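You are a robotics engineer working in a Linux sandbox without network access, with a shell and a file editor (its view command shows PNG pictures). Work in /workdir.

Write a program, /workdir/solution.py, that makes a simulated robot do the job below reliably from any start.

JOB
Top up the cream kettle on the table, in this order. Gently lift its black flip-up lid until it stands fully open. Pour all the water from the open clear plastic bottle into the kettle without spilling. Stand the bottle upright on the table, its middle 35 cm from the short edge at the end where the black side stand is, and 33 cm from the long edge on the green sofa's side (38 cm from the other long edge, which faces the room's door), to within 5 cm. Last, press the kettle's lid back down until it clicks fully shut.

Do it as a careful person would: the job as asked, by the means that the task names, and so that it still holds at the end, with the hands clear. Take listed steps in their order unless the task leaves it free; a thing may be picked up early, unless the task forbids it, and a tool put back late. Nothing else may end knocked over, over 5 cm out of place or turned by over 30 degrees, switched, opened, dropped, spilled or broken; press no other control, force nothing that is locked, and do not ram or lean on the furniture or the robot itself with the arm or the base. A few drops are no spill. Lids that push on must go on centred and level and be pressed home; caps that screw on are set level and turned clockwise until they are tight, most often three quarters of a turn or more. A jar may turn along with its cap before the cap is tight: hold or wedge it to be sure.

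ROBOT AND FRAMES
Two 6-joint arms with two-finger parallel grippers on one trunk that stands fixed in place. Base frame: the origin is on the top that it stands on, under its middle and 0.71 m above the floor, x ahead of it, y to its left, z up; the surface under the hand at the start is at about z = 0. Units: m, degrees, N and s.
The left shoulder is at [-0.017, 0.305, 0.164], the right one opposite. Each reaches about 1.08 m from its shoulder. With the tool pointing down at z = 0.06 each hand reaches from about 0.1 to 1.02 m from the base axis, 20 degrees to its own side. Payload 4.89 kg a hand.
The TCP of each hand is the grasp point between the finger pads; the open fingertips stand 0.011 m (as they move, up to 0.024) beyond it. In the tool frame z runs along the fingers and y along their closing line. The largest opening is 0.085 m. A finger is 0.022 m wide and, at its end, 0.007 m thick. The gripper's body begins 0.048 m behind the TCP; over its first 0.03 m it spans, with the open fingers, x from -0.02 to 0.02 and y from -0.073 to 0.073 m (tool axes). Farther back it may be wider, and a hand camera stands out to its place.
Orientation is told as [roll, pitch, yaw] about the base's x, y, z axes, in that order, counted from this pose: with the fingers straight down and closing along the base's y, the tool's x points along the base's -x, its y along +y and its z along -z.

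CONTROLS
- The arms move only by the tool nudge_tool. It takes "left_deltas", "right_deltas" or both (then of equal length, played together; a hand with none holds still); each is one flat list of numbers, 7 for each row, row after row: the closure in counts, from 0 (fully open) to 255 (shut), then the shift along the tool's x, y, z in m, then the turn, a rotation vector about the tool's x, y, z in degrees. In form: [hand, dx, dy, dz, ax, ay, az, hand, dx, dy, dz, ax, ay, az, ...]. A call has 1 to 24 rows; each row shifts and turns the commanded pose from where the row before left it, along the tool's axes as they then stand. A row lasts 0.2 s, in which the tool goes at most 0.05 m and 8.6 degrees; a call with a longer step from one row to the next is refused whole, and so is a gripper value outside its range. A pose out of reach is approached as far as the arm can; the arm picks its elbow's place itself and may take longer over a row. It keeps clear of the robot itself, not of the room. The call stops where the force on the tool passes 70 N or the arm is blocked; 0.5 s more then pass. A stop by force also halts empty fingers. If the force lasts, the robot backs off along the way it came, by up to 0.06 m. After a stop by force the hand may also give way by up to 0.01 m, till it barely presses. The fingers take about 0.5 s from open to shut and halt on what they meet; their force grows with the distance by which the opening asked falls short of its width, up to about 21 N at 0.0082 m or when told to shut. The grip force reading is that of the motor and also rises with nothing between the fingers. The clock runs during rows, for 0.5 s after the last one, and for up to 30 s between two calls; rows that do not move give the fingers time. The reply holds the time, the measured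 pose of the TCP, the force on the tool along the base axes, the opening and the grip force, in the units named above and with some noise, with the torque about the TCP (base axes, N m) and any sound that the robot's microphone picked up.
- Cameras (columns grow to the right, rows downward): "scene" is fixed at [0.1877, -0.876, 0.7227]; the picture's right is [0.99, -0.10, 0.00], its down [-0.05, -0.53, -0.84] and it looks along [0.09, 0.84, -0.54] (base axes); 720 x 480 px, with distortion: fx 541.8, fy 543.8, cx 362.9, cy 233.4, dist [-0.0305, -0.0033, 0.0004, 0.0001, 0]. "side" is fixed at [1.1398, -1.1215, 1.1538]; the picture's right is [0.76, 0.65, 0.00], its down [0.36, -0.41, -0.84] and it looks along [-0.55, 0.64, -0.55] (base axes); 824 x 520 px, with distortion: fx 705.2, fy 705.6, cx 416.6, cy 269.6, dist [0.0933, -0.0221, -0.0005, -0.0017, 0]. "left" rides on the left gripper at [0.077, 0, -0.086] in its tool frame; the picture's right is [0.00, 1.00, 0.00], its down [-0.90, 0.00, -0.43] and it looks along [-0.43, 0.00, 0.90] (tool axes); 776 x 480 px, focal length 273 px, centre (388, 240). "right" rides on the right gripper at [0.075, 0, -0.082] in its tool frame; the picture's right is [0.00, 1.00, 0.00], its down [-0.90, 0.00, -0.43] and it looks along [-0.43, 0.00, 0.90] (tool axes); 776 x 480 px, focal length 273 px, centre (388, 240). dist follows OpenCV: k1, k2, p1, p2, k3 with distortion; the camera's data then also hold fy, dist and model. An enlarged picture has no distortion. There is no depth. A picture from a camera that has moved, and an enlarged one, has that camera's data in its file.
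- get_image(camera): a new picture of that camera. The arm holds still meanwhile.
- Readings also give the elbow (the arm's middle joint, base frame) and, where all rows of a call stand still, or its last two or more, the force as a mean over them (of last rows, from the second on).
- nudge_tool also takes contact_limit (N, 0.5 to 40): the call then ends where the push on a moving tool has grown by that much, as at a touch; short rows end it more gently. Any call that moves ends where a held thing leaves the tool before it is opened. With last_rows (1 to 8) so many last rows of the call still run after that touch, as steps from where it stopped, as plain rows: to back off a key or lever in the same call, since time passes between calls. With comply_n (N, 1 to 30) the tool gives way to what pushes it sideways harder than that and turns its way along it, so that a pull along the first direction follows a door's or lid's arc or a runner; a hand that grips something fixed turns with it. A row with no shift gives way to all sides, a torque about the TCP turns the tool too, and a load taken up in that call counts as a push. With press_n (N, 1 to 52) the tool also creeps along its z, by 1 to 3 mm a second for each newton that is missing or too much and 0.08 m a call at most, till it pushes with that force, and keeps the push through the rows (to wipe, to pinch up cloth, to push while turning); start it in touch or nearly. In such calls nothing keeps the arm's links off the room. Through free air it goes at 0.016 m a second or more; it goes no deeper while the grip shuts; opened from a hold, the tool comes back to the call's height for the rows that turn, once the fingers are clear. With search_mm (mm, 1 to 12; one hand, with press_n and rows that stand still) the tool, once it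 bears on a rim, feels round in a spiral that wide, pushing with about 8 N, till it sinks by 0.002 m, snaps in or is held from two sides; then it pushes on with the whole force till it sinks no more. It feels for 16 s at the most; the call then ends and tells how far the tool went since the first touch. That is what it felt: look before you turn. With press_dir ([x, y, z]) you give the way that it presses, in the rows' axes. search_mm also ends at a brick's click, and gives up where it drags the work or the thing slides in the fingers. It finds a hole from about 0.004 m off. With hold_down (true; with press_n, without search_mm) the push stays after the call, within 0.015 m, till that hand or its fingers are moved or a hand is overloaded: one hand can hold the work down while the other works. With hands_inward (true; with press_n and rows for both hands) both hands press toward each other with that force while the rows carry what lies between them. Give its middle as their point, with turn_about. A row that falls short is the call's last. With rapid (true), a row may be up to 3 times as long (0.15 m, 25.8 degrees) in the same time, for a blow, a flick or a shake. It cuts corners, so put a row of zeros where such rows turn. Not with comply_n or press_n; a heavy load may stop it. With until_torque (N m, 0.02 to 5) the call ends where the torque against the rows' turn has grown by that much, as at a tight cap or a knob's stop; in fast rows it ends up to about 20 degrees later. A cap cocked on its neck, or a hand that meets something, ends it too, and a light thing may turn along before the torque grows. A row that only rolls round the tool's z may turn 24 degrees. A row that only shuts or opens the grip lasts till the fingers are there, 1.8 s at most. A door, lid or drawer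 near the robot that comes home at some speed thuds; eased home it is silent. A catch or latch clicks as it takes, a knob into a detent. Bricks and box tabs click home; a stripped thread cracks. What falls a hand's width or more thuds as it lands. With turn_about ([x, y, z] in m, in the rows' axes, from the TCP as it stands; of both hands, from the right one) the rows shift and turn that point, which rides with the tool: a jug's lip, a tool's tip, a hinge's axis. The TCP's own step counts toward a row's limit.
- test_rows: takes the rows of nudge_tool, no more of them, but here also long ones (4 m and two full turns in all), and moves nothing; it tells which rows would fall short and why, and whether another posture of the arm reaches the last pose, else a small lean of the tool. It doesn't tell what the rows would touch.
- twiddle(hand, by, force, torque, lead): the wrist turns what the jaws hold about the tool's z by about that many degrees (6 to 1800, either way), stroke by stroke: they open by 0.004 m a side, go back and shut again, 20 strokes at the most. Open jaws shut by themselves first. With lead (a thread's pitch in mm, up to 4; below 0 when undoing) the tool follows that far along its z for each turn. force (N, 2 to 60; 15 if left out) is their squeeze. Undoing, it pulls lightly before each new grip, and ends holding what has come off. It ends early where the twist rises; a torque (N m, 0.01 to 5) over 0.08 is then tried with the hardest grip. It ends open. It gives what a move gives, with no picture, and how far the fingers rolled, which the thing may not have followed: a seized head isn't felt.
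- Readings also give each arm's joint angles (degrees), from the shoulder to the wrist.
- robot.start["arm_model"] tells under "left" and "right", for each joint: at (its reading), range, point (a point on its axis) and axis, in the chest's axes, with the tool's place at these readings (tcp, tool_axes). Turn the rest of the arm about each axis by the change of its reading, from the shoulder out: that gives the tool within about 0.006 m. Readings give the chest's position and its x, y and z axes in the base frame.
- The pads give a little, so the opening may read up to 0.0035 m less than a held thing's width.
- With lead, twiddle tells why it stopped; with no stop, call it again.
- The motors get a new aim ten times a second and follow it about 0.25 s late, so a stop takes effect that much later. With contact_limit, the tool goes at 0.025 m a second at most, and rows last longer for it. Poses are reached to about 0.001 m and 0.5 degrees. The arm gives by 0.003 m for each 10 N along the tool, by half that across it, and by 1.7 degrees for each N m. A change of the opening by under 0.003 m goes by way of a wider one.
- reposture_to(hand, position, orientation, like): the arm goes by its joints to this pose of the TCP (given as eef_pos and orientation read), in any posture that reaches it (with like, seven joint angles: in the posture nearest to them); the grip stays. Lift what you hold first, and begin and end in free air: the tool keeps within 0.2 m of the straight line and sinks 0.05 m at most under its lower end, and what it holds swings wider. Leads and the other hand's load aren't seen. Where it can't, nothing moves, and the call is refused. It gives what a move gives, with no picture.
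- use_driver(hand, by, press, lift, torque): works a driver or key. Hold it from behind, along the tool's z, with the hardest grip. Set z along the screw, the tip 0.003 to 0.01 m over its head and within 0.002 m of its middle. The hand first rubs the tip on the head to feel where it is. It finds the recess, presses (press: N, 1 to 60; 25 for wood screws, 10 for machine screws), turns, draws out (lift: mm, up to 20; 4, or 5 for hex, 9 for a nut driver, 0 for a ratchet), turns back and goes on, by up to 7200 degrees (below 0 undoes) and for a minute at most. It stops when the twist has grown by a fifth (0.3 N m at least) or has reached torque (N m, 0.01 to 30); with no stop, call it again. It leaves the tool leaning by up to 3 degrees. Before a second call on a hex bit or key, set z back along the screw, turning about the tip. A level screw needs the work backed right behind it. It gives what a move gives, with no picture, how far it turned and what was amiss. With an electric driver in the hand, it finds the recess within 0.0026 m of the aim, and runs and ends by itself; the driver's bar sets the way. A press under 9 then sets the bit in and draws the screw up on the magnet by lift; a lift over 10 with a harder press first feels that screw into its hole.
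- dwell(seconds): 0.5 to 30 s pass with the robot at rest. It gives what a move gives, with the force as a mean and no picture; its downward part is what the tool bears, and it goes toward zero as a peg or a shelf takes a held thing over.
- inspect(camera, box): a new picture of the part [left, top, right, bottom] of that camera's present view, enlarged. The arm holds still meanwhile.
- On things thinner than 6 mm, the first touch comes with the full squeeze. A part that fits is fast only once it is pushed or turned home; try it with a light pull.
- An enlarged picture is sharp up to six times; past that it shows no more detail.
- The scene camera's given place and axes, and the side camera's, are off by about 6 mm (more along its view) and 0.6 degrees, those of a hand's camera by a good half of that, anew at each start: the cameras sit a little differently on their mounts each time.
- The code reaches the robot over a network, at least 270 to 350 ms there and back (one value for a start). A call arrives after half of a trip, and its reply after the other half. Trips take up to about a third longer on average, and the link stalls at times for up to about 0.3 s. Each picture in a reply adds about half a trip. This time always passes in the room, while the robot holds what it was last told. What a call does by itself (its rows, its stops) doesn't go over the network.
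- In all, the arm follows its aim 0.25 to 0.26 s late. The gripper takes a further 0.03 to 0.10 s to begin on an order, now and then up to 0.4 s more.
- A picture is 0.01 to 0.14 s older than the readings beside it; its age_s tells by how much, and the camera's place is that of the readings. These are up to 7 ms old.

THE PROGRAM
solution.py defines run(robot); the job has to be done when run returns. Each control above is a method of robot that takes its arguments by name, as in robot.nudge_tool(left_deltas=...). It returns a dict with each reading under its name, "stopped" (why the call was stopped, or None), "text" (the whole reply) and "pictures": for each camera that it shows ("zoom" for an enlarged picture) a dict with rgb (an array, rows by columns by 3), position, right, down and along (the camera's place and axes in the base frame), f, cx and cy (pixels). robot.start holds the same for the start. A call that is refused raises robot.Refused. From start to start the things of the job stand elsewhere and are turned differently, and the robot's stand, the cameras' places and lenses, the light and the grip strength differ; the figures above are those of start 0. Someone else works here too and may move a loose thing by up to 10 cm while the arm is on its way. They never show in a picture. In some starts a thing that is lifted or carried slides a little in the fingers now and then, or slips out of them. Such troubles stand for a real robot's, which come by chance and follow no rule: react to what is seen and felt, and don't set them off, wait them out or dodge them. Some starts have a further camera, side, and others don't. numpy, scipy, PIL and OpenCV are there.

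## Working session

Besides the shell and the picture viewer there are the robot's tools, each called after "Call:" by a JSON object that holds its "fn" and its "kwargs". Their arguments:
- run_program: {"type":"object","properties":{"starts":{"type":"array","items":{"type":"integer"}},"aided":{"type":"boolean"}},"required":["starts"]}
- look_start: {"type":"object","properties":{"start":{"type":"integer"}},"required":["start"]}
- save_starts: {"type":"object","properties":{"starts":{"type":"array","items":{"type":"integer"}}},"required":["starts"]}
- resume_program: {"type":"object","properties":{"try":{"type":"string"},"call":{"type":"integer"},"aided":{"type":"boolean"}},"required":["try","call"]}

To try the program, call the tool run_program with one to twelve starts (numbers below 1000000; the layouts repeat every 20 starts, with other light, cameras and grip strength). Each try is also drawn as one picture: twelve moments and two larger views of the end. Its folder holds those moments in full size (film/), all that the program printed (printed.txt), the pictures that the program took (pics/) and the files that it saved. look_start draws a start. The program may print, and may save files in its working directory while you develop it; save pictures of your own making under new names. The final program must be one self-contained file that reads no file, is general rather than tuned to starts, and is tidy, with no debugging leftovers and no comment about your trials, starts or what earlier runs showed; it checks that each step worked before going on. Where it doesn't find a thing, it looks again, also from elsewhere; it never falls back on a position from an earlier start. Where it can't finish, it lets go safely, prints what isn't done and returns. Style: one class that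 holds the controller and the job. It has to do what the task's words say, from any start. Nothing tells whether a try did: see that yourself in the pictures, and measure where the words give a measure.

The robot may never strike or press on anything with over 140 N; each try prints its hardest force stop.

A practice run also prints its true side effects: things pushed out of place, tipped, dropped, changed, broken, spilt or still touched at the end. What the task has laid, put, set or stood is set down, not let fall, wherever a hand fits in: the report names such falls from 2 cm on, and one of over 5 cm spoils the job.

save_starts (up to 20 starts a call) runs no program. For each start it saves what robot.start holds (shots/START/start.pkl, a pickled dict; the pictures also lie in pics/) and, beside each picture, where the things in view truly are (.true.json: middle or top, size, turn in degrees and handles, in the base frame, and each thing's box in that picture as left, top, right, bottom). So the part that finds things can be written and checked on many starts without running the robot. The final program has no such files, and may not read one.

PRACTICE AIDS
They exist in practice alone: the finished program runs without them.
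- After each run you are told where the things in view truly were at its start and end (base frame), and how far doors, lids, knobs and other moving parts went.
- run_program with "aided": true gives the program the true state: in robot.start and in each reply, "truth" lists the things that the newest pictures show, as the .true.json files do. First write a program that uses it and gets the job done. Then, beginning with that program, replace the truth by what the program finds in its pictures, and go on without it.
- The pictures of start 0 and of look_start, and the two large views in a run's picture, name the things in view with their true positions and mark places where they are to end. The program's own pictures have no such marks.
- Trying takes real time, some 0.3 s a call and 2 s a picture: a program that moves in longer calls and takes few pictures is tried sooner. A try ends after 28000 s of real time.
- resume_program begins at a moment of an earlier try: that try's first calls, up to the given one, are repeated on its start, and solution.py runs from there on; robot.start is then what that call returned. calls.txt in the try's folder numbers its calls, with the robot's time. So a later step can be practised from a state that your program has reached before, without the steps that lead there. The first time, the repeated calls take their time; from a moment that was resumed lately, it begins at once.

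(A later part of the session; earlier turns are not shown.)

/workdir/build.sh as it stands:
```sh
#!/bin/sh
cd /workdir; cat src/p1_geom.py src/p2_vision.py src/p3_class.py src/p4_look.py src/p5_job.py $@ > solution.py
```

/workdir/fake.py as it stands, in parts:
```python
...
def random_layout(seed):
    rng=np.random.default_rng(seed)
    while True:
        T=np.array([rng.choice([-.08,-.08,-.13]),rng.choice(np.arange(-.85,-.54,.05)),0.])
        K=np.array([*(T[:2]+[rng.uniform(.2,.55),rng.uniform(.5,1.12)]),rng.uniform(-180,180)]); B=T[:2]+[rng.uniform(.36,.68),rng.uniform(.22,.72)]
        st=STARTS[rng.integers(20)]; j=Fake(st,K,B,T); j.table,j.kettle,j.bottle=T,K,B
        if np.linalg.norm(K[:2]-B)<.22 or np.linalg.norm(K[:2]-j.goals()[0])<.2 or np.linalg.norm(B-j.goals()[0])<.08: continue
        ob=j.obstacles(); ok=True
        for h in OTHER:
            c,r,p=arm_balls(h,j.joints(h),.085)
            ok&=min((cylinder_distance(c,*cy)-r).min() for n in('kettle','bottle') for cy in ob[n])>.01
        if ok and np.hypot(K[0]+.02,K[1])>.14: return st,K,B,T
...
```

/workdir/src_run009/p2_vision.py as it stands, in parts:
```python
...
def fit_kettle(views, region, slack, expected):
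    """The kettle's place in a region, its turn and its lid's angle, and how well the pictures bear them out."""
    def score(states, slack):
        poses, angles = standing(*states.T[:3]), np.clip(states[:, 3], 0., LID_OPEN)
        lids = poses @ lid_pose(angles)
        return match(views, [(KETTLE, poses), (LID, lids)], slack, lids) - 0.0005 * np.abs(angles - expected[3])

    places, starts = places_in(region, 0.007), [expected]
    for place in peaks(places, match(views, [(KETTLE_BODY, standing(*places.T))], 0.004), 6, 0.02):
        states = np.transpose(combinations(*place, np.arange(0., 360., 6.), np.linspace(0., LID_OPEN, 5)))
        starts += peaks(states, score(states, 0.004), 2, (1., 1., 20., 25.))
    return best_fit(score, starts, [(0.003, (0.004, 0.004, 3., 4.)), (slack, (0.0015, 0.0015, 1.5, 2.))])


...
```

```bash
cd /workdir && export OMP_NUM_THREADS=1; sed -i 's/standing(\*places.T))\], 0.004), 6, 0.02)/standing(*places.T))], 0.004), 8, 0.02)/' src/p2_vision.py && grep -n "0.004), 8" src/p2_vision.py; python3 - <<'E'
s=open('fake.py').read()
s=s.replace("        if np.linalg.norm(K[:2]-B)<.22","        if seed>=100 and (not -.22<K[1]<.3 or min(np.linalg.norm(K[:2]-(.06,y)) for y in(-.42,.42))<.245): continue\n        if np.linalg.norm(K[:2]-B)<.22")
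open('fake.py','w').write(s)
E
./build.sh src/dev_log.py; python3 -c "import ast;ast.parse(open('solution.py').read())"; nohup python3 fake.py "range(100,200)" > fake1.txt 2>&1 &
sleep 1; echo ok
```

```text
205:    for place in peaks(places, match(views, [(KETTLE_BODY, standing(*places.T))], 0.004), 8, 0.02):
ok
```

Call:
{"fn": "run_program", "kwargs": {"starts": [54,55,56,57,58,59,60,66]}}

```text
start 54: the program ran to its end; ended at 300 s after 112 calls; force stops 0; side effects: none; picture: runs/010_start54/film.png
truly, at the start (base frame, m): kettle lid middle [0.44, 0.066, 0.199], turned to -0.0 degrees (shut 0.0, open 82.0); water bottle middle [0.519, -0.288, 0.107], turned 170.0 degrees; kettle middle [0.437, 0.094, 0.098], turned 97.0 degrees; table top [0.149, -0.03, 0.0], turned 90.0 degrees
truly, at the end (base frame, m): kettle lid middle [0.44, 0.066, 0.199], turned to -0.0 degrees (shut 0.0, open 82.0); water bottle middle [0.257, -0.447, 0.107], turned -167.0 degrees; kettle middle [0.437, 0.094, 0.098], turned 97.0 degrees; table top [0.149, -0.03, 0.0], turned 90.0 degrees
truly, parts that move: kettle lid turns from 0 (shut) to 82 (open) degrees: -0 at the start, -0 to 82 on the way, -0 at the end; kettle switch turns from 0 (shut) to 14 (open) degrees: 0 at the start, 0 to 0 on the way, 0 at the end
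Done: the water is in the kettle, the bottle stands at its place and the lid is shut.

start 55: the program ran to its end; ended at 319 s after 113 calls; force stops 0; side effects: none; picture: runs/010_start55/film.png
truly, at the start (base frame, m): kettle lid middle [0.2, -0.173, 0.199], turned to -0.0 degrees (shut 0.0, open 82.0); water bottle middle [0.443, -0.082, 0.107], turned -122.0 degrees; kettle middle [0.172, -0.17, 0.098], turned 175.0 degrees; table top [0.149, 0.07, 0.0], turned 90.0 degrees
truly, at the end (base frame, m): kettle lid middle [0.198, -0.173, 0.199], turned to -0.0 degrees (shut 0.0, open 82.0); water bottle middle [0.251, -0.348, 0.107], turned -128.0 degrees; kettle middle [0.17, -0.171, 0.098], turned 176.0 degrees; table top [0.149, 0.07, 0.0], turned 90.0 degrees
truly, parts that move: kettle lid turns from 0 (shut) to 82 (open) degrees: -0 at the start, -0 to 82 on the way, -0 at the end; kettle switch turns from 0 (shut) to 14 (open) degrees: -0 at the start, -0 to -0 on the way, 0 at the end
Done: the water is in the kettle, the bottle stands at its place and the lid is shut.

start 56: the program ran to its end; ended at 308 s after 109 calls; force stops 0; side effects: none; picture: runs/010_start56/film.png
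truly, at the start (base frame, m): kettle lid middle [0.318, -0.057, 0.199], turned to -0.0 degrees (shut 0.0, open 82.0); water bottle middle [0.301, -0.334, 0.107], turned 19.0 degrees; kettle middle [0.295, -0.074, 0.098], turned -143.0 degrees; table top [0.148, 0.02, 0.0], turned 90.0 degrees
truly, at the end (base frame, m): kettle lid middle [0.316, -0.058, 0.199], turned to -0.0 degrees (shut 0.0, open 82.0); water bottle middle [0.256, -0.399, 0.107], turned 18.0 degrees; kettle middle [0.293, -0.074, 0.098], turned -144.0 degrees; table top [0.148, 0.02, 0.0], turned 90.0 degrees
truly, parts that move: kettle lid turns from 0 (shut) to 82 (open) degrees: -0 at the start, -0 to 82 on the way, -0 at the end; kettle switch turns from 0 (shut) to 14 (open) degrees: -0 at the start, -0 to -0 on the way, 0 at the end
Done: the water is in the kettle, the bottle stands at its place and the lid is shut.

start 57: the program ran to its end; ended at 387 s after 140 calls; force stops 0; side effects: none; picture: runs/010_start57/film.png
truly, at the start (base frame, m): kettle lid middle [0.254, -0.032, 0.199], turned to -0.0 degrees (shut 0.0, open 82.0); water bottle middle [0.574, -0.089, 0.107], turned 170.0 degrees; kettle middle [0.248, -0.06, 0.098], turned -100.0 degrees; table top [0.148, 0.02, 0.0], turned 90.0 degrees
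truly, at the end (base frame, m): kettle lid middle [0.24, -0.038, 0.199], turned to -0.0 degrees (shut 0.0, open 82.0); water bottle middle [0.249, -0.397, 0.107], turned -114.0 degrees; kettle middle [0.241, -0.066, 0.098], turned -88.0 degrees; table top [0.148, 0.02, 0.0], turned 90.0 degrees
truly, parts that move: kettle lid turns from 0 (shut) to 82 (open) degrees: -0 at the start, -0 to 82 on the way, -0 at the end; kettle switch turns from 0 (shut) to 14 (open) degrees: -0 at the start, -0 to -0 on the way, 0 at the end
Setback: the bottle has slipped.
Setback: the knob is not where it was.
Done: the water is in the kettle, the bottle stands at its place and the lid is shut.

start 58: the program ran to its end; ended at 294 s after 107 calls; force stops 0; side effects: none; picture: runs/010_start58/film.png
truly, at the start (base frame, m): kettle lid middle [0.305, -0.032, 0.199], turned to -0.0 degrees (shut 0.0, open 82.0); water bottle middle [0.599, -0.204, 0.107], turned 0.0 degrees; kettle middle [0.285, -0.051, 0.098], turned -135.0 degrees; table top [0.148, 0.02, 0.0], turned 90.0 degrees
truly, at the end (base frame, m): kettle lid middle [0.305, -0.032, 0.199], turned to -0.0 degrees (shut 0.0, open 82.0); water bottle middle [0.255, -0.396, 0.107], turned 45.0 degrees; kettle middle [0.285, -0.051, 0.098], turned -135.0 degrees; table top [0.148, 0.02, 0.0], turned 90.0 degrees
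truly, parts that move: kettle lid turns from 0 (shut) to 82 (open) degrees: -0 at the start, -0 to 82 on the way, -0 at the end; kettle switch turns from 0 (shut) to 14 (open) degrees: -0 at the start, -0 to -0 on the way, 0 at the end
Done: the water is in the kettle, the bottle stands at its place and the lid is shut.

start 59: the program ran to its end; ended at 302 s after 109 calls; force stops 0; side effects: none; picture: runs/010_start59/film.png
truly, at the start (base frame, m): kettle lid middle [0.272, -0.09, 0.199], turned to -0.0 degrees (shut 0.0, open 82.0); water bottle middle [0.371, -0.38, 0.107], turned -104.0 degrees; kettle middle [0.286, -0.065, 0.098], turned 61.0 degrees; table top [0.148, 0.02, 0.0], turned 90.0 degrees
truly, at the end (base frame, m): kettle lid middle [0.273, -0.088, 0.199], turned to -0.0 degrees (shut 0.0, open 82.0); water bottle middle [0.251, -0.393, 0.107], turned -105.0 degrees; kettle middle [0.287, -0.064, 0.098], turned 60.0 degrees; table top [0.148, 0.02, 0.0], turned 90.0 degrees
truly, parts that move: kettle lid turns from 0 (shut) to 82 (open) degrees: -0 at the start, -0 to 82 on the way, -0 at the end; kettle switch turns from 0 (shut) to 14 (open) degrees: -0 at the start, -0 to -0 on the way, 0 at the end
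Done: the water is in the kettle, the bottle stands at its place and the lid is shut.

start 60: the program ran to its end; ended at 342 s after 119 calls; force stops 0; side effects: none; picture: runs/010_start60/film.png
truly, at the start (base frame, m): kettle lid middle [0.173, 0.017, 0.199], turned to -0.0 degrees (shut 0.0, open 82.0); water bottle middle [0.421, -0.324, 0.107], turned -52.0 degrees; kettle middle [0.188, -0.006, 0.098], turned -58.0 degrees
truly, at the end (base frame, m): kettle lid middle [0.173, 0.017, 0.199], turned to -0.0 degrees (shut 0.0, open 82.0); water bottle middle [0.259, -0.398, 0.107], turned -45.0 degrees; kettle middle [0.188, -0.007, 0.098], turned -58.0 degrees
truly, parts that move: kettle lid turns from 0 (shut) to 82 (open) degrees: -0 at the start, -0 to 82 on the way, -0 at the end; kettle switch turns from 0 (shut) to 14 (open) degrees: -0 at the start, -0 to -0 on the way, 0 at the end
Done: the water is in the kettle, the bottle stands at its place and the lid is shut.

start 66: the program ran to its end; ended at 351 s after 119 calls; force stops 0; side effects: none; picture: runs/010_start66/film.png
truly, at the start (base frame, m): kettle lid middle [0.191, -0.161, 0.199], turned to -0.0 degrees (shut 0.0, open 82.0); water bottle middle [0.562, -0.136, 0.107], turned -111.0 degrees; kettle middle [0.218, -0.152, 0.098], turned 20.0 degrees; table top [0.149, -0.03, 0.0], turned 90.0 degrees
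truly, at the end (base frame, m): kettle lid middle [0.192, -0.161, 0.199], turned to -0.0 degrees (shut 0.0, open 82.0); water bottle middle [0.253, -0.447, 0.107], turned -12.0 degrees; kettle middle [0.219, -0.153, 0.098], turned 19.0 degrees; table top [0.149, -0.03, 0.0], turned 90.0 degrees
truly, parts that move: kettle lid turns from 0 (shut) to 82 (open) degrees: -0 at the start, -0 to 82 on the way, -0 at the end; kettle switch turns from 0 (shut) to 14 (open) degrees: -0 at the start, -0 to -0 on the way, 0 at the end
Done: the water is in the kettle, the bottle stands at its place and the lid is shut.
```

```bash
cd /workdir && cut -c1-200 runs/010_start57/trace.txt | head -260; cat fake1.txt | cut -c1-200
```

```text
STEP survey 0.0 1
  pic 0 left survey
    mount_error [0.001  0.0013 0.0095]
  pic 1 right survey
    mount_error [ 0.001   0.0017 -0.0006]
  4.2 l 9  [0.2598, 0.0312, 0.5254] [-0.6, 0.3, -0.2] 0.0855 
  6.9 r 9  [0.2246, -0.3174, 0.5929] [-0.2, 0.0, -0.7] 0.0853 
  pic 2 left survey
  pic 3 right survey
    fit_table [-0.0815 -0.7465 -0.2   ] 0.47
    fit_kettle [  0.2551  -0.0287 259.5      1.5   ] 0.42
    fit_bottle [ 0.5746 -0.0892] 0.41
STEP open_lid 6.9 21
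    find_route 18
  30.1 l 10  [0.151, 0.1942, 0.6615] [0.4, 0.0, 0.4] 0.0855 
    find_route 51
  34.2 r 16  [0.2569, -0.0187, 0.3267] [0.1, 0.2, -0.7] 0.0853 
  pic 4 right sight_kettle
    fit_kettle [  0.2535  -0.0285 259.5      0.    ] 0.45
  39.1 r 8  [0.2557, -0.0132, 0.2723] [1.0, -0.2, 0.2] 0.0853 
  pic 5 right sight_kettle
    fit_kettle [  0.2538  -0.0285 259.5      0.    ] 0.49
  43.8 r 6  [0.2554, -0.0147, 0.2368] [0.1, 0.0, -0.6] 0.05 
  45.4 r 4  [0.2561, -0.0155, 0.2379] [0.0, -0.3, 0.6] 0.05 
  47.0 r 3  [0.2566, -0.0147, 0.2382] [1.6, 2.5, 0.2] 0.024 
  49.1 r 6  [0.2559, -0.0192, 0.2476] [-2.3, 2.7, 0.3] 0.024 
  51.6 r 8  [0.2538, -0.0304, 0.2639] [0.2, 1.1, -0.7] 0.024 
  54.0 r 8  [0.2508, -0.0446, 0.2769] [4.4, -1.4, -1.4] 0.024 
  56.6 r 9  [0.2478, -0.0623, 0.2864] [2.0, 2.5, 4.5] 0.024 
  59.4 r 9  [0.2443, -0.082, 0.2913] [-0.4, 1.2, 1.4] 0.024 
  61.8 r 8  [0.2415, -0.0986, 0.2919] [-0.9, 1.2, -0.5] 0.024 
  63.9 r 6  [0.239, -0.1096, 0.2906] [1.6, 4.4, 3.3] 0.024 
  66.2 r 3  [0.2385, -0.1095, 0.2903] [-0.7, -0.2, -0.1] 0.085 
  68.7 r 8  [0.2328, -0.1443, 0.3503] [-0.2, -0.7, -0.6] 0.085 
  pic 6 right sight_kettle
    fit_kettle [  0.2538  -0.0281 259.5     82.    ] 0.42
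STEP empty_bottle 68.7 28
    choose_grasp [array([ 0.5746, -0.0892]), array([ 0.2497, -0.3977])] ('right', 12.0)
    choose_grasp [array([ 0.5746, -0.0892]), array([ 0.2497, -0.3977])] ('right', 12.0)
    find_route 87
  81.2 r 14  [0.4453, -0.1371, 0.4058] [0.9, 0.4, -0.6] 0.085 
  84.8 r 14  [0.6598, -0.1753, 0.267] [0.4, -0.9, -0.2] 0.085 
  pic 7 right see_bottle
    fit_bottle [ 0.5737 -0.089 ] 0.43
  89.2 r 12  [0.6589, -0.1745, 0.1053] [0.2, 0.7, -0.7] 0.085 
  pic 8 right see_bottle
    fit_bottle [ 0.5744 -0.088 ] 0.46
  92.8 r 9  [0.6179, -0.1314, 0.0925] [0.1, 0.7, 0.0] 0.085 
  pic 9 right see_bottle
    fit_bottle [ 0.5742 -0.0877] 0.52
  96.3 r 8  [0.5758, -0.0901, 0.0811] [-0.6, 0.8, -0.6] 0.085 
  97.9 r 4  [0.5761, -0.0888, 0.0801] [-0.1, -0.2, 0.0] 0.085 
    weight -0.04
  101.9 r 3  [0.5761, -0.0888, 0.0801] [0.0, 0.8, -0.4] 0.0723 
  103.5 r 3  [0.5762, -0.0892, 0.0803] [0.4, 0.4, -0.3] 0.0609 
  106.0 r 8  [0.5764, -0.0895, 0.1151] [-1.0, -0.2, -1.1] 0.0609 
  pic 10 right see_load
    fit_load [-78.4  -0.   20.7] 12.3 0.44
    find_route 68
    find_route 13
  123.9 l 8  [0.2288, 0.0697, 0.61] [0.3, -1.5, 0.3] 0.0855 
  pic 11 left sight_kettle
    fit_kettle [  0.2528  -0.0297 259.875   82.    ] 0.35
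  pic 12 right see_load
    fit_load [-78.7  -0.   21. ] 12.3 0.43
  131.6 r 11  [0.4619, 0.0067, 0.1253] [-0.1, -0.4, -1.8] 0.0604 
  pic 13 left sight_kettle
    fit_kettle [  0.2528  -0.0297 259.875   82.    ] 0.35
  pic 14 right see_load
    fit_load [-79.   -0.   20.2] 12.6 0.44
  138.9 r 11  [0.3352, 0.1144, 0.1401] [-0.5, 0.0, -2.2] 0.0604 
  pic 15 left sight_kettle
    fit_kettle [  0.2528  -0.0297 259.875   82.    ] 0.35
  pic 16 right see_load
    fit_load [-78.5  -0.   20. ] 12.6 0.45
  146.2 r 11  [0.2249, 0.1452, 0.1591] [0.1, 0.1, -1.4] 0.0604 
  pic 17 left sight_kettle
    fit_kettle [  0.2528  -0.0299 259.875   82.    ] 0.34
  pic 18 right see_load
    fit_load [-78.8  -0.   20.2] 12.6 0.46
  153.8 r 12  [0.148, 0.084, 0.1993] [-0.2, 0.1, -1.5] 0.0604 
  pic 19 left sight_kettle
    fit_kettle [  0.2528  -0.0299 259.875   82.    ] 0.32
    weight 1.29
  pic 20 right see_load
    fit_load [-78.8  -0.   20.2] 12.6 0.46
  164.1 r 14  [0.1511, 0.0815, 0.1973] [0.5, -0.3, -1.7] 0.0604 
  pic 21 right see_load
    fit_load [-78.7  -0.   20.7] 12.8 0.46
  168.7 r 12  [0.1577, 0.0748, 0.2121] [0.0, 0.2, -1.8] 0.0604 
  pic 22 left sight_kettle
    fit_kettle [  0.2528  -0.0299 261.      82.    ] 0.25
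  pic 23 right see_load
    fit_load [-78.6  -0.   20.8] 13.0 0.42
  177.7 r 21  [0.1502, 0.0834, 0.2269] [0.8, -0.9, -1.2] 0.0604 
    weight 1.44
  pic 24 right see_load
    fit_load [-78.3  -0.   20. ] 12.6 0.35
  184.7 r 12  [0.1478, 0.0836, 0.2386] [-0.2, 0.3, -1.0] 0.0604 
    weight 1.42
  pic 25 right see_load
    fit_load [-78.6  -0.   19.6] 12.5 0.34
  191.7 r 12  [0.1509, 0.0837, 0.2521] [0.2, 0.4, -1.1] 0.0604 
    weight 1.28
  pic 26 right see_load
    fit_load [-78.7  -0.   19.2] 12.3 0.31
  198.6 r 12  [0.1545, 0.077, 0.2676] [0.2, 0.0, 0.3] 0.0604 
    weight 0.31
  pic 27 right see_load
    fit_load [-78.9  -0.   19.5] 12.3 0.4
  206.7 r 18  [0.1701, 0.0625, 0.2978] [0.3, -1.0, -0.3] 0.0604 
    weight 0.19
    weight 0.15
  pic 28 right see_load
    fit_load [-79.1  -0.   19.9] 12.4 0.42
  217.3 r 19  [0.1546, 0.0775, 0.2164] [0.4, -0.2, 0.2] 0.0604 
  221.9 r 19  [0.1479, 0.084, 0.1977] [-0.1, -0.5, -0.7] 0.0604 
    weight 0.38
    find_route 12
  226.8 l 8  [0.1405, 0.1882, 0.659] [0.7, 0.1, 1.2] 0.0855 
    find_route 97
  pic 29 right see_load
    fit_load [-78.6  -0.   19.4] 12.4 0.44
  244.9 r 12  [0.2515, 0.1896, 0.2101] [-0.3, 0.5, 0.0] 0.0256 ['heard: thud']
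  pic 30 right see_load
    fit_load [-63.5  -0.   48.5] 12.6 0.03
  File "solution.py", line 1069, in carry
    self.lead(hand, leg, step=0.022, turn=5.)
    ~~~~~~~~~^^^^^^^^^^^^^^^^^^^^^^^^^^^^^^^^
  File "solution.py", line 1058, in lead
    require(self.see_load(hand), 'the bottle has slipped')
    ~~~~~~~^^^^^^^^^^^^^^^^^^^^^^^^^^^^^^^^^^^^^^^^^^^^^^^
  File "solution.py", line 64, in require
    raise RuntimeError(trouble)
RuntimeError: the bottle has slipped

PRINT Setback: the bottle has slipped.
STEP recover 244.9 91
  pic 31 right see_load
    fit_load [-63.5  -0.   48.4] 12.8 0.03
  249.6 r 3  [0.2515, 0.1896, 0.21] [-0.2, 0.1, -0.3] 0.0706 
  251.2 r 3  [0.2514, 0.1896, 0.21] [-0.1, 0.4, 0.6] 0.0851 
  253.5 r 7  [0.2991, 0.1931, 0.2217] [-0.5, 0.1, -0.5] 0.0851 ['the right upper arm leant on something, up to 32 N', 'hardest press of base, trunk or arm so far: 32 N']
  pic 32 right sight_kettle
    fit_kettle [  0.2516  -0.0346 262.125   80.5   ] 0.25
  pic 33 left sight_kettle
    fit_kettle [  0.2531  -0.0315 260.625   81.    ] 0.37
  pic 34 right see_bottle
    fit_bottle [0.2446 0.185 ] 0.34
STEP place_bottle 253.5 97
    choose_grasp [array([ 0.2497, -0.3977])] ('right', 12.0)
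    choose_grasp [array([ 0.2673, -0.4154])] ('right', 12.0)
    choose_grasp [array([ 0.2496, -0.4227])] ('right', 12.0)
    choose_grasp [array([ 0.2747, -0.3977])] ('right', 12.0)
    choose_grasp [array([ 0.2675, -0.38  ])] ('right', 12.0)
    choose_grasp [array([ 0.232 , -0.4153])] ('right', 12.0)
    choose_grasp [array([0.2446, 0.185 ]), array([ 0.2497, -0.3977])] ('right', 24.0)
    choose_grasp [array([0.2446, 0.185 ]), array([ 0.2497, -0.3977])] ('right', 24.0)
    find_route 12
  264.3 r 6  [0.3576, 0.1696, 0.2887] [-0.4, -0.2, 0.5] 0.0851 ['the right upper arm leant on something, up to 35 N', 'hardest press of base, trunk or arm so far: 35 N']
  pic 35 right see_bottle
    fit_bottle [0.2452 0.1849] 0.37
  268.3 r 11  [0.3563, 0.1705, 0.1295] [0.0, 0.3, -0.1] 0.0851 ['hardest press of base, trunk or arm so far: 35 N']
  pic 36 right see_bottle
    fit_bottle [0.2451 0.1859] 0.42
  271.8 r 8  [0.3028, 0.1792, 0.1049] [0.8, 0.5, 0.9] 0.0851 ['hardest press of base, trunk or arm so far: 35 N']
  pic 37 right see_bottle
    fit_bottle [0.2446 0.1858] 0.49
  275.5 r 9  [0.2452, 0.1851, 0.0823] [0.5, -0.1, -0.3] 0.0851 ['hardest press of base, trunk or arm so far: 35 N']
  277.1 r 4  [0.248, 0.185, 0.0814] [1.1, 0.2, 1.0] 0.0851 ['hardest press of base, trunk or arm so far: 35 N']
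    weight 0.06
  281.1 r 3  [0.2475, 0.1851, 0.0815] [0.6, -0.4, -1.0] 0.0725 ['hardest press of base, trunk or arm so far: 35 N']
  282.8 r 3  [0.2477, 0.1851, 0.0816] [0.7, 0.3, 0.8] 0.0606 ['hardest press of base, trunk or arm so far: 35 N']
  285.2 r 8  [0.2471, 0.1859, 0.1159] [-0.3, -0.1, -0.1] 0.0606 ['hardest press of base, trunk or arm so far: 35 N']
  pic 38 right see_load
    fit_load [-73.6  -0.   38.7] 24.8 0.45
    find_route 75
  pic 39 right see_load
    fit_load [-73.6  -0.   38.7] 24.8 0.46
  301.9 r 11  [0.3579, 0.0852, 0.1559] [-0.1, 0.1, -0.6] 0.0606 ['hardest press of base, trunk or arm so far: 35 N']
  pic 40 right see_load
    fit_load [-73.4  -0.   37.9] 23.5 0.39
  306.6 r 12  [0.3935, -0.0708, 0.156] [-0.3, 1.3, -0.5] 0.0606 ['hardest press of base, trunk or arm so far: 35 N']
  pic 41 right see_load
    fit_load [-74.5  -0.   34. ] 22.2 0.41
  311.2 r 12  [0.3224, -0.2382, 0.1343] [0.2, 0.7, -0.4] 0.0606 ['hardest press of base, trunk or arm so far: 35 N']
  pic 42 right see_load
    fit_load [-74.6  -0.   34.3] 22.5 0.46
  315.6 r 11  [0.2522, -0.3984, 0.1191] [-0.9, 0.8, -0.3] 0.0606 ['hardest press of base, trunk or arm so far: 35 N']
  pic 43 right see_load
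    fit_load [-74.4  -0.   33.7] 22.4 0.47
  319.2 r 7  [0.2531, -0.3969, 0.0951] [0.4, 0.8, -0.5] 0.0606 ['hardest press of base, trunk or arm so far: 35 N']
  323.1 r 17 stopped in row 15 (right hand): the force on the tool changed by as much as was asked; the commanded pose now lies on the row's line, as far along as  [0.2533, -0.3971, 0.082] [-0.4, -0.1
  324.8 r 3  [0.2533, -0.3971, 0.082] [0.2, -0.6, 0.1] 0.0706 ['hardest press of base, trunk or arm so far: 35 N']
  326.4 r 3  [0.2533, -0.3971, 0.0819] [-0.2, -0.7, -0.9] 0.0853 ['hardest press of base, trunk or arm so far: 35 N']
  329.7 r 12  [0.3636, -0.3972, 0.1267] [0.3, 0.3, 0.4] 0.0853 ['hardest press of base, trunk or arm so far: 35 N']
  pic 44 right see_bottle
    fit_bottle [ 0.2488 -0.3966] 0.48
STEP shut_lid 329.7 118
    find_route 53
  336.4 r 20  [0.2324, -0.1557, 0.3678] [-0.1, -0.1, 0.6] 0.0853 ['hardest press of base, trunk or arm so far: 35 N']
  pic 45 right sight_kettle
    fit_kettle [  0.2388  -0.0325 272.25     0.5   ] 0.36
    way = self.take_knob()
  File "solution.py", line 970, in take_knob
    require(seen and np.linalg.norm(change[:, 3]) < leeway and np.linalg.norm(change[:, :3]) < 0.25,
    ~~~~~~~^^^^^^^^^^^^^^^^^^^^^^^^^^^^^^^^^^^^^^^^^^^^^^^^^^^^^^^^^^^^^^^^^^^^^^^^^^^^^^^^^^^^^^^^^
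            'the knob is not where it was')
            ^^^^^^^^^^^^^^^^^^^^^^^^^^^^^^^
  File "solution.py", line 64, in require
    raise RuntimeError(trouble)
RuntimeError: the knob is not where it was

PRINT Setback: the knob is not where it was.
STEP recover 336.4 121
  pic 46 right sight_kettle
    fit_kettle [  0.2384  -0.0329 272.25     0.5   ] 0.4
  pic 47 right see_bottle
    fit_bottle [ 0.1188 -0.5266] 0.0
  pic 48 left see_bottle
    fit_bottle [ 0.247  -0.3958] 0.3
STEP shut_lid 336.4 124
    find_route 42
  347.2 r 9  [0.2379, -0.0196, 0.3268] [-0.4, -0.1, 1.0] 0.0853 ['hardest press of base, trunk or arm so far: 35 N']
  pic 49 right sight_kettle
    fit_kettle [  0.2388  -0.0342 271.875    0.    ] 0.45
  352.6 r 8  [0.2386, -0.0211, 0.2726] [-1.1, -0.5, 0.6] 0.0853 ['hardest press of base, trunk or arm so far: 35 N']
  pic 50 right sight_kettle
    fit_kettle [  0.2391  -0.0342 271.875    0.    ] 0.48
  357.5 r 6  [0.2384, -0.0198, 0.2372] [0.1, -0.3, -0.3] 0.0502 ['hardest press of base, trunk or arm so far: 35 N']
  359.1 r 4  [0.2388, -0.0211, 0.2371] [0.1, 0.2, 0.1] 0.0502 ['hardest press of base, trunk or arm so far: 35 N']
  360.8 r 3  [0.2387, -0.0211, 0.2372] [-0.1, -0.1, 2.6] 0.0233 ['hardest press of base, trunk or arm so far: 35 N']
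  362.4 r 4  [0.2387, -0.0211, 0.2372] [-1.0, -0.8, 5.0] 0.0233 ['hardest press of base, trunk or arm so far: 35 N']
  364.5 r 3  [0.2387, -0.0211, 0.2372] [-1.1, 0.4, 0.0] 0.0504 ['hardest press of base, trunk or arm so far: 35 N']
  366.5 r 6  [0.238, -0.0208, 0.2654] [-0.5, 0.9, -0.3] 0.0504 ['hardest press of base, trunk or arm so far: 35 N']
  368.4 r 3  [0.2381, -0.0209, 0.2652] [-0.3, 0.6, 0.1] 0.0 ['hardest press of base, trunk or arm so far: 35 N']
  372.0 r 14  [0.2385, -0.0204, 0.2561] [0.2, -0.4, 0.0] 0.0 ['hardest press of base, trunk or arm so far: 35 N']
  375.4 r 14 stopped in row 13 (right hand): the force on the tool changed by as much as was asked; the commanded pose now lies on the row's line, as far along as  [0.2379, -0.0207, 0.2503] [0.3, 0.1,
  378.1 r 9  [0.2376, -0.0204, 0.3273] [-0.3, 0.2, -0.7] 0.0 ['hardest press of base, trunk or arm so far: 35 N']
  380.2 r 3  [0.2377, -0.0203, 0.3272] [-0.3, 0.4, 0.6] 0.085 ['hardest press of base, trunk or arm so far: 35 N']
  pic 51 right sight_kettle
    fit_kettle [  0.2388  -0.034  272.25     0.    ] 0.45
STEP clear_hands 380.2 132
    find_route 36
  386.6 r 15  [0.0954, -0.1792, 0.6603] [-0.6, 0.5, -0.3] 0.085 ['hardest press of base, trunk or arm so far: 35 N']
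  pic 52 right see_bottle
    fit_bottle [ 0.2464 -0.3979] 0.37
PRINT Done: the water is in the kettle, the bottle stands at its place and the lid is shut.
END 386.6 132 goal [ 0.2497 -0.3977]
100 [   0.279    0.079 -164.537] [ 0.542 -0.082] [-0.13 -0.6 ] r rows 628 gap 19 9s ok 0 
101 [  0.433   0.006 -39.489] [ 0.393 -0.304] [-0.08 -0.85] r rows 646 gap 20 18s ok 0 
102 [  0.325   0.211 -72.986] [ 0.499 -0.348] [-0.08 -0.8 ] r rows 696 gap 18 12s ok 0 
103 [  0.199  -0.137 129.664] [ 0.554 -0.478] [-0.08 -0.75] r rows 646 gap 18 13s ok 0 
104 [   0.296    0.261 -156.138] [ 0.402 -0.152] [-0.13 -0.75] r rows 671 gap 17 10s ok 0 
105 [ 0.467 -0.09   2.414] [ 0.407 -0.327] [-0.08 -0.65] r rows 607 gap 19 13s ok 0 
106 [  0.134   0.026 -12.864] [ 0.589 -0.261] [-0.08 -0.55] r rows 679 gap 15 36s ok 0 
107 [ 0.287  0.162 84.522] [ 0.437 -0.392] [-0.08 -0.65] r rows 648 gap 16 19s ok 0 
108 [  0.341  -0.027 -53.772] [ 0.357 -0.342] [-0.08 -0.6 ] r rows 671 gap 18 95s ok 0 
109 [  0.414   0.265 -60.611] [ 0.472 -0.383] [-0.08 -0.7 ] rrl rows 956 gap 14 58s ok 1 ['Setback: the right hand has no free way to pour.']
110 [0.154 0.076 8.877] [ 0.365 -0.448] [-0.08 -0.7 ] r rows 649 gap 17 27s ok 0 
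111 [ 0.179  0.014 56.923] [ 0.526 -0.525] [-0.08 -0.8 ] r rows 683 gap 21 15s ok 0 
112 [   0.415    0.145 -173.737] [ 0.305 -0.382] [-0.08 -0.85] r rows 656 gap 13 13s ok 0 
113 [ 0.136  0.14  -4.227] [ 0.476 -0.436] [-0.08 -0.8 ] r rows 686 gap 14 13s ok 0 
114 [ 0.17   0.169 73.48 ] [ 0.475 -0.057] [-0.08 -0.6 ] r rows 636 gap -1000 44s ok 0 
115 [ 0.271  0.067 45.698] [ 0.553 -0.189] [-0.08 -0.85] r rows 649 gap 20 18s ok 0 
116 [  0.427   0.293 162.309] [ 0.442 -0.281] [-0.08 -0.8 ] r rows 722 gap 15 29s ok 0 
117 [  0.133   0.046 130.288] [ 0.331 -0.579] [-0.13 -0.8 ] r rows 653 gap 21 46s ok 0 
118 [   0.448    0.122 -102.43 ] [ 0.45  -0.312] [-0.08 -0.55] r rows 662 gap 17 20s ok 0 
119 [   0.334    0.074 -134.214] [ 0.338 -0.311] [-0.08 -0.65] r rows 640 gap 19 18s ok 0 
120 [ 0.14   0.056 55.45 ] [ 0.465 -0.099] [-0.08 -0.6 ] r rows 633 gap 21 19s ok 0 
121 [ 0.408  0.121 78.633] [ 0.361 -0.224] [-0.08 -0.75] r rows 646 gap 15 15s ok 0 
122 [   0.131    0.134 -104.648] [ 0.493 -0.127] [-0.13 -0.6 ] r rows 626 gap 20 18s ok 0 
123 [  0.33    0.091 153.867] [ 0.304 -0.18 ] [-0.13 -0.8 ] r rows 634 gap 21 15s ok 0 
124 [ 0.371  0.014 59.08 ] [ 0.505 -0.554] [-0.08 -0.8 ] r rows 659 gap 21 15s ok 0 
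125 [ 0.183 -0.126 39.747] [ 0.465 -0.37 ] [-0.13 -0.7 ] r rows 722 gap 11 60s ok 0 
126 [  0.256  -0.022 100.698] [ 0.263 -0.328] [-0.13 -0.6 ] r rows 629 gap 18 13s ok 0 
127 [ 0.351 -0.055 30.703] [ 0.365 -0.348] [-0.13 -0.75] r rows 641 gap 20 13s ok 0 
128 [  0.235   0.119 -34.584] [ 0.256 -0.137] [-0.13 -0.65] l rows 616 gap 15 17s ok 0 
129 [   0.391    0.028 -110.13 ] [ 0.539 -0.407] [-0.13 -0.65] r rows 629 gap 15 14s ok 0 
130 [  0.223   0.028 120.859] [ 0.352 -0.546] [-0.13 -0.85] r rows 645 gap 21 15s ok 0 
131 [ 0.374  0.243 -4.926] [ 0.456 -0.442] [-0.08 -0.8 ] r rows 702 gap 15 12s ok 0 
132 [  0.352   0.112 137.654] [ 0.498 -0.325] [-0.13 -0.85] r rows 646 gap 21 12s ok 0 
133 [ 0.299  0.174 27.443] [ 0.471 -0.211] [-0.08 -0.55] r rows 638 gap 21 13s ok 0 
134 [ 0.141  0.113 37.021] [ 0.344 -0.361] [-0.13 -0.6 ] r rows 642 gap 16 13s ok 0 
135 [ 0.375  0.215 20.17 ] [ 0.283 -0.375] [-0.13 -0.65] r rows 653 gap 14 10s ok 0 
136 [ 0.326  0.188 78.024] [ 0.368 -0.153] [-0.08 -0.7 ] r rows 637 gap 13 10s ok 0 
137 [ 0.216  0.215 45.116] [ 0.43  -0.092] [-0.08 -0.55] r rows 622 gap 20 11s ok 0 
138 [  0.395   0.197 157.83 ] [ 0.556 -0.134] [-0.08 -0.65] r rows 656 gap 21 17s ok 0 
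139 [   0.322   -0.162 -153.325] [ 0.584 -0.486] [-0.08 -0.75] r rows 625 gap 21 13s ok 0 
140 [  0.337   0.288 -99.653] [ 0.474 -0.151] [-0.08 -0.65] l rows 674 gap 16 18s ok 0 
141 [ 0.307  0.132 84.804] [ 0.409 -0.589] [-0.08 -0.85] r rows 667 gap 16 12s ok 0 
142 [  0.158   0.052 165.851] [ 0.526 -0.176] [-0.08 -0.85] r rows 656 gap 21 17s ok 0 
143 [  0.277  -0.122 -54.072] [ 0.532 -0.323] [-0.08 -0.7 ] r rows 633 gap 19 22s ok 0 
144 [   0.141    0.086 -146.836] [ 0.375 -0.344] [-0.08 -0.6 ] r rows 650 gap 16 16s ok 0 
145 [  0.212   0.215 -78.63 ] [ 0.416 -0.488] [-0.08 -0.85] r rows 675 gap 18 8s ok 0 
146 [  0.203   0.163 -57.815] [ 0.519 -0.301] [-0.13 -0.6 ] r rows 663 gap 18 13s ok 0 
147 [ 0.26  -0.098 28.935] [ 0.32  -0.428] [-0.08 -0.65] r rows 724 gap 20 47s ok 0 
148 [ 0.284  0.3   39.961] [0.55  0.117] [-0.13 -0.6 ] r rows 645 gap 20 11s ok 0 
149 [ 0.217  0.198 27.463] [ 0.306 -0.409] [-0.08 -0.7 ] r rows 646 gap 16 11s ok 0 
150 [  0.446   0.136 -59.643] [ 0.5   -0.264] [-0.08 -0.85] r rows 720 gap 18 62s ok 0 
151 [   0.272   -0.006 -167.641] [ 0.584 -0.285] [-0.08 -0.8 ] r rows 652 gap 21 14s ok 0 
152 [  0.184   0.157 142.915] [ 0.439 -0.138] [-0.13 -0.75] r rows 638 gap 21 9s ok 0 
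153 [  0.442  -0.045 170.162] [ 0.355 -0.29 ] [-0.08 -0.55] r rows 638 gap 21 13s ok 0 
154 [   0.351   -0.023 -108.26 ] [ 0.57 -0.39] [-0.08 -0.65] r rows 705 gap 21 38s ok 0 
155 [  0.243   0.151 -32.919] [ 0.529 -0.289] [-0.08 -0.55] r rows 657 gap 18 17s ok 0 
156 [  0.146  -0.097 163.777] [ 0.365 -0.367] [-0.13 -0.65] r rows 654 gap 21 13s ok 0 
157 [   0.421    0.06  -105.573] [ 0.301 -0.426] [-0.08 -0.85] r rows 700 gap 19 21s ok 0 
158 [ 0.468  0.232 13.988] [ 0.555 -0.311] [-0.08 -0.65] r rows 672 gap 15 10s ok 0 
159 [  0.272   0.124 -75.695] [ 0.547 -0.188] [-0.13 -0.6 ] r rows 628 gap 21 14s ok 0 
160 [ 0.326  0.021 51.404] [ 0.483 -0.298] [-0.08 -0.7 ] r rows 639 gap 17 10s ok 0 
161 [  0.323  -0.053 -85.987] [ 0.418 -0.393] [-0.13 -0.7 ] r rows 677 gap 21 30s ok 0 
162 [  0.202   0.05  112.915] [ 0.281 -0.333] [-0.08 -0.85] r rows 640 gap 21 12s ok 0 
163 [ 0.298  0.2   67.724] [ 0.572 -0.413] [-0.08 -0.85] r rows 667 gap 17 10s ok 0 
164 [   0.262    0.047 -169.681] [ 0.425 -0.112] [-0.08 -0.6 ] r rows 620 gap 21 12s ok 0 
165 [  0.322   0.278 159.344] [ 0.555 -0.421] [-0.08 -0.7 ] r rows 666 gap 21 9s ok 0 
166 [ 0.378 -0.132 -2.866] [ 0.386 -0.419] [-0.08 -0.7 ] r rows 652 gap 19 23s ok 0 
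167 [   0.297    0.006 -123.915] [ 0.485 -0.441] [-0.13 -0.85] r rows 628 gap 21 10s ok 0 
168 [  0.156   0.013 123.471] [ 0.537 -0.511] [-0.08 -0.75] r rows 651 gap 21 13s ok 0 
169 [ 0.337  0.085 74.964] [ 0.294 -0.378] [-0.13 -0.7 ] r rows 638 gap 20 8s ok 0 
170 [  0.351   0.068 130.206] [ 0.566 -0.59 ] [-0.08 -0.85] r rows 662 gap 21 9s ok 0 
171 [  0.336  -0.014 -82.181] [ 0.493 -0.355] [-0.13 -0.85] r rows 678 gap 21 43s ok 0 
172 [  0.443   0.064 -69.675] [ 0.432 -0.395] [-0.08 -0.8 ] r rows 669 gap 21 27s ok 0 
173 [  0.381   0.237 153.747] [ 0.517 -0.187] [-0.13 -0.85] r rows 674 gap 21 23s ok 0 
174 [   0.366    0.274 -175.148] [ 0.525 -0.401] [-0.13 -0.65] r rows 706 gap 18 25s ok 0 
175 [ 0.158 -0.149 76.775] [ 0.478 -0.165] [-0.13 -0.85] l rows 639 gap 21 18s ok 0 
176 [ 0.406  0.251 71.815] [ 0.335 -0.365] [-0.13 -0.85] r rows 672 gap 13 13s ok 0 
177 [ 0.18   0.168 13.986] [ 0.493 -0.396] [-0.13 -0.7 ] r rows 658 gap 15 15s ok 0 
178 [ 0.113 -0.099 89.434] [ 0.525 -0.412] [-0.13 -0.75] r rows 649 gap 21 15s ok 0 
179 [   0.446    0.124 -177.167] [ 0.536 -0.104] [-0.08 -0.75] r rows 649 gap 17 14s ok 0 
180 [   0.354    0.193 -105.196] [ 0.337 -0.166] [-0.08 -0.65] l rows 663 gap 14 27s ok 0 
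181 [ 0.276  0.179 36.793] [ 0.513 -0.108] [-0.13 -0.6 ] r rows 637 gap 16 13s ok 0 
182 [  0.181  -0.005 -72.787] [ 0.482 -0.435] [-0.13 -0.8 ] r rows 693 gap 19 31s ok 0 
183 [  0.423   0.215 108.475] [ 0.577 -0.25 ] [-0.08 -0.75] r rows 664 gap 21 12s ok 0 
184 [ 0.324  0.196 78.384] [ 0.537 -0.511] [-0.08 -0.85] r rows 671 gap 13 12s ok 0 
185 [  0.308  -0.076 -41.552] [ 0.383 -0.489] [-0.08 -0.8 ] r rows 655 gap 21 44s ok 0 
186 [  0.434   0.287 107.141] [ 0.344 -0.169] [-0.08 -0.65] r rows 654 gap 21 11s ok 0 
187 [  0.243   0.013 -70.646] [ 0.553 -0.292] [-0.08 -0.8 ] r rows 705 gap 21 51s ok 0 
188 [ 0.372  0.169 40.442] [ 0.512 -0.413] [-0.08 -0.85] r rows 668 gap 21 9s ok 0 
189 [  0.169   0.085 117.816] [ 0.325 -0.466] [-0.08 -0.7 ] r rows 630 gap 19 12s ok 0 
190 [   0.298    0.136 -139.896] [ 0.383 -0.088] [-0.13 -0.55] l rows 653 gap 17 16s ok 0 
191 [ 0.165  0.151 24.333] [ 0.531 -0.178] [-0.08 -0.7 ] r rows 643 gap 14 9s ok 0 
192 [ 0.164  0.073 94.582] [ 0.353 -0.102] [-0.08 -0.6 ] r rows 621 gap 18 9s ok 0 
193 [  0.254   0.199 146.302] [ 0.286 -0.06 ] [-0.08 -0.65] r rows 626 gap 21 9s ok 0 
194 [  0.136   0.184 109.536] [ 0.344 -0.106] [-0.08 -0.6 ] r rows 631 gap 15 8s ok 0 
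195 [  0.149   0.136 -71.685] [ 0.474 -0.544] [-0.08 -0.85] r rows 679 gap 16 12s ok 0 
196 [   0.4      0.128 -170.292] [ 0.51  -0.239] [-0.08 -0.65] r rows 640 gap 21 8s ok 0 
197 [  0.34    0.11  106.437] [ 0.272 -0.282] [-0.13 -0.8 ] r rows 638 gap 21 8s ok 0 
198 [  0.258   0.019 -34.846] [ 0.247 -0.376] [-0.13 -0.6 ] r rows 649 gap 18 27s ok 0 
199 [  0.244  -0.113 166.143] [ 0.575 -0.498] [-0.08 -0.8 ] r rows 651 gap 21 13s ok 0 
```

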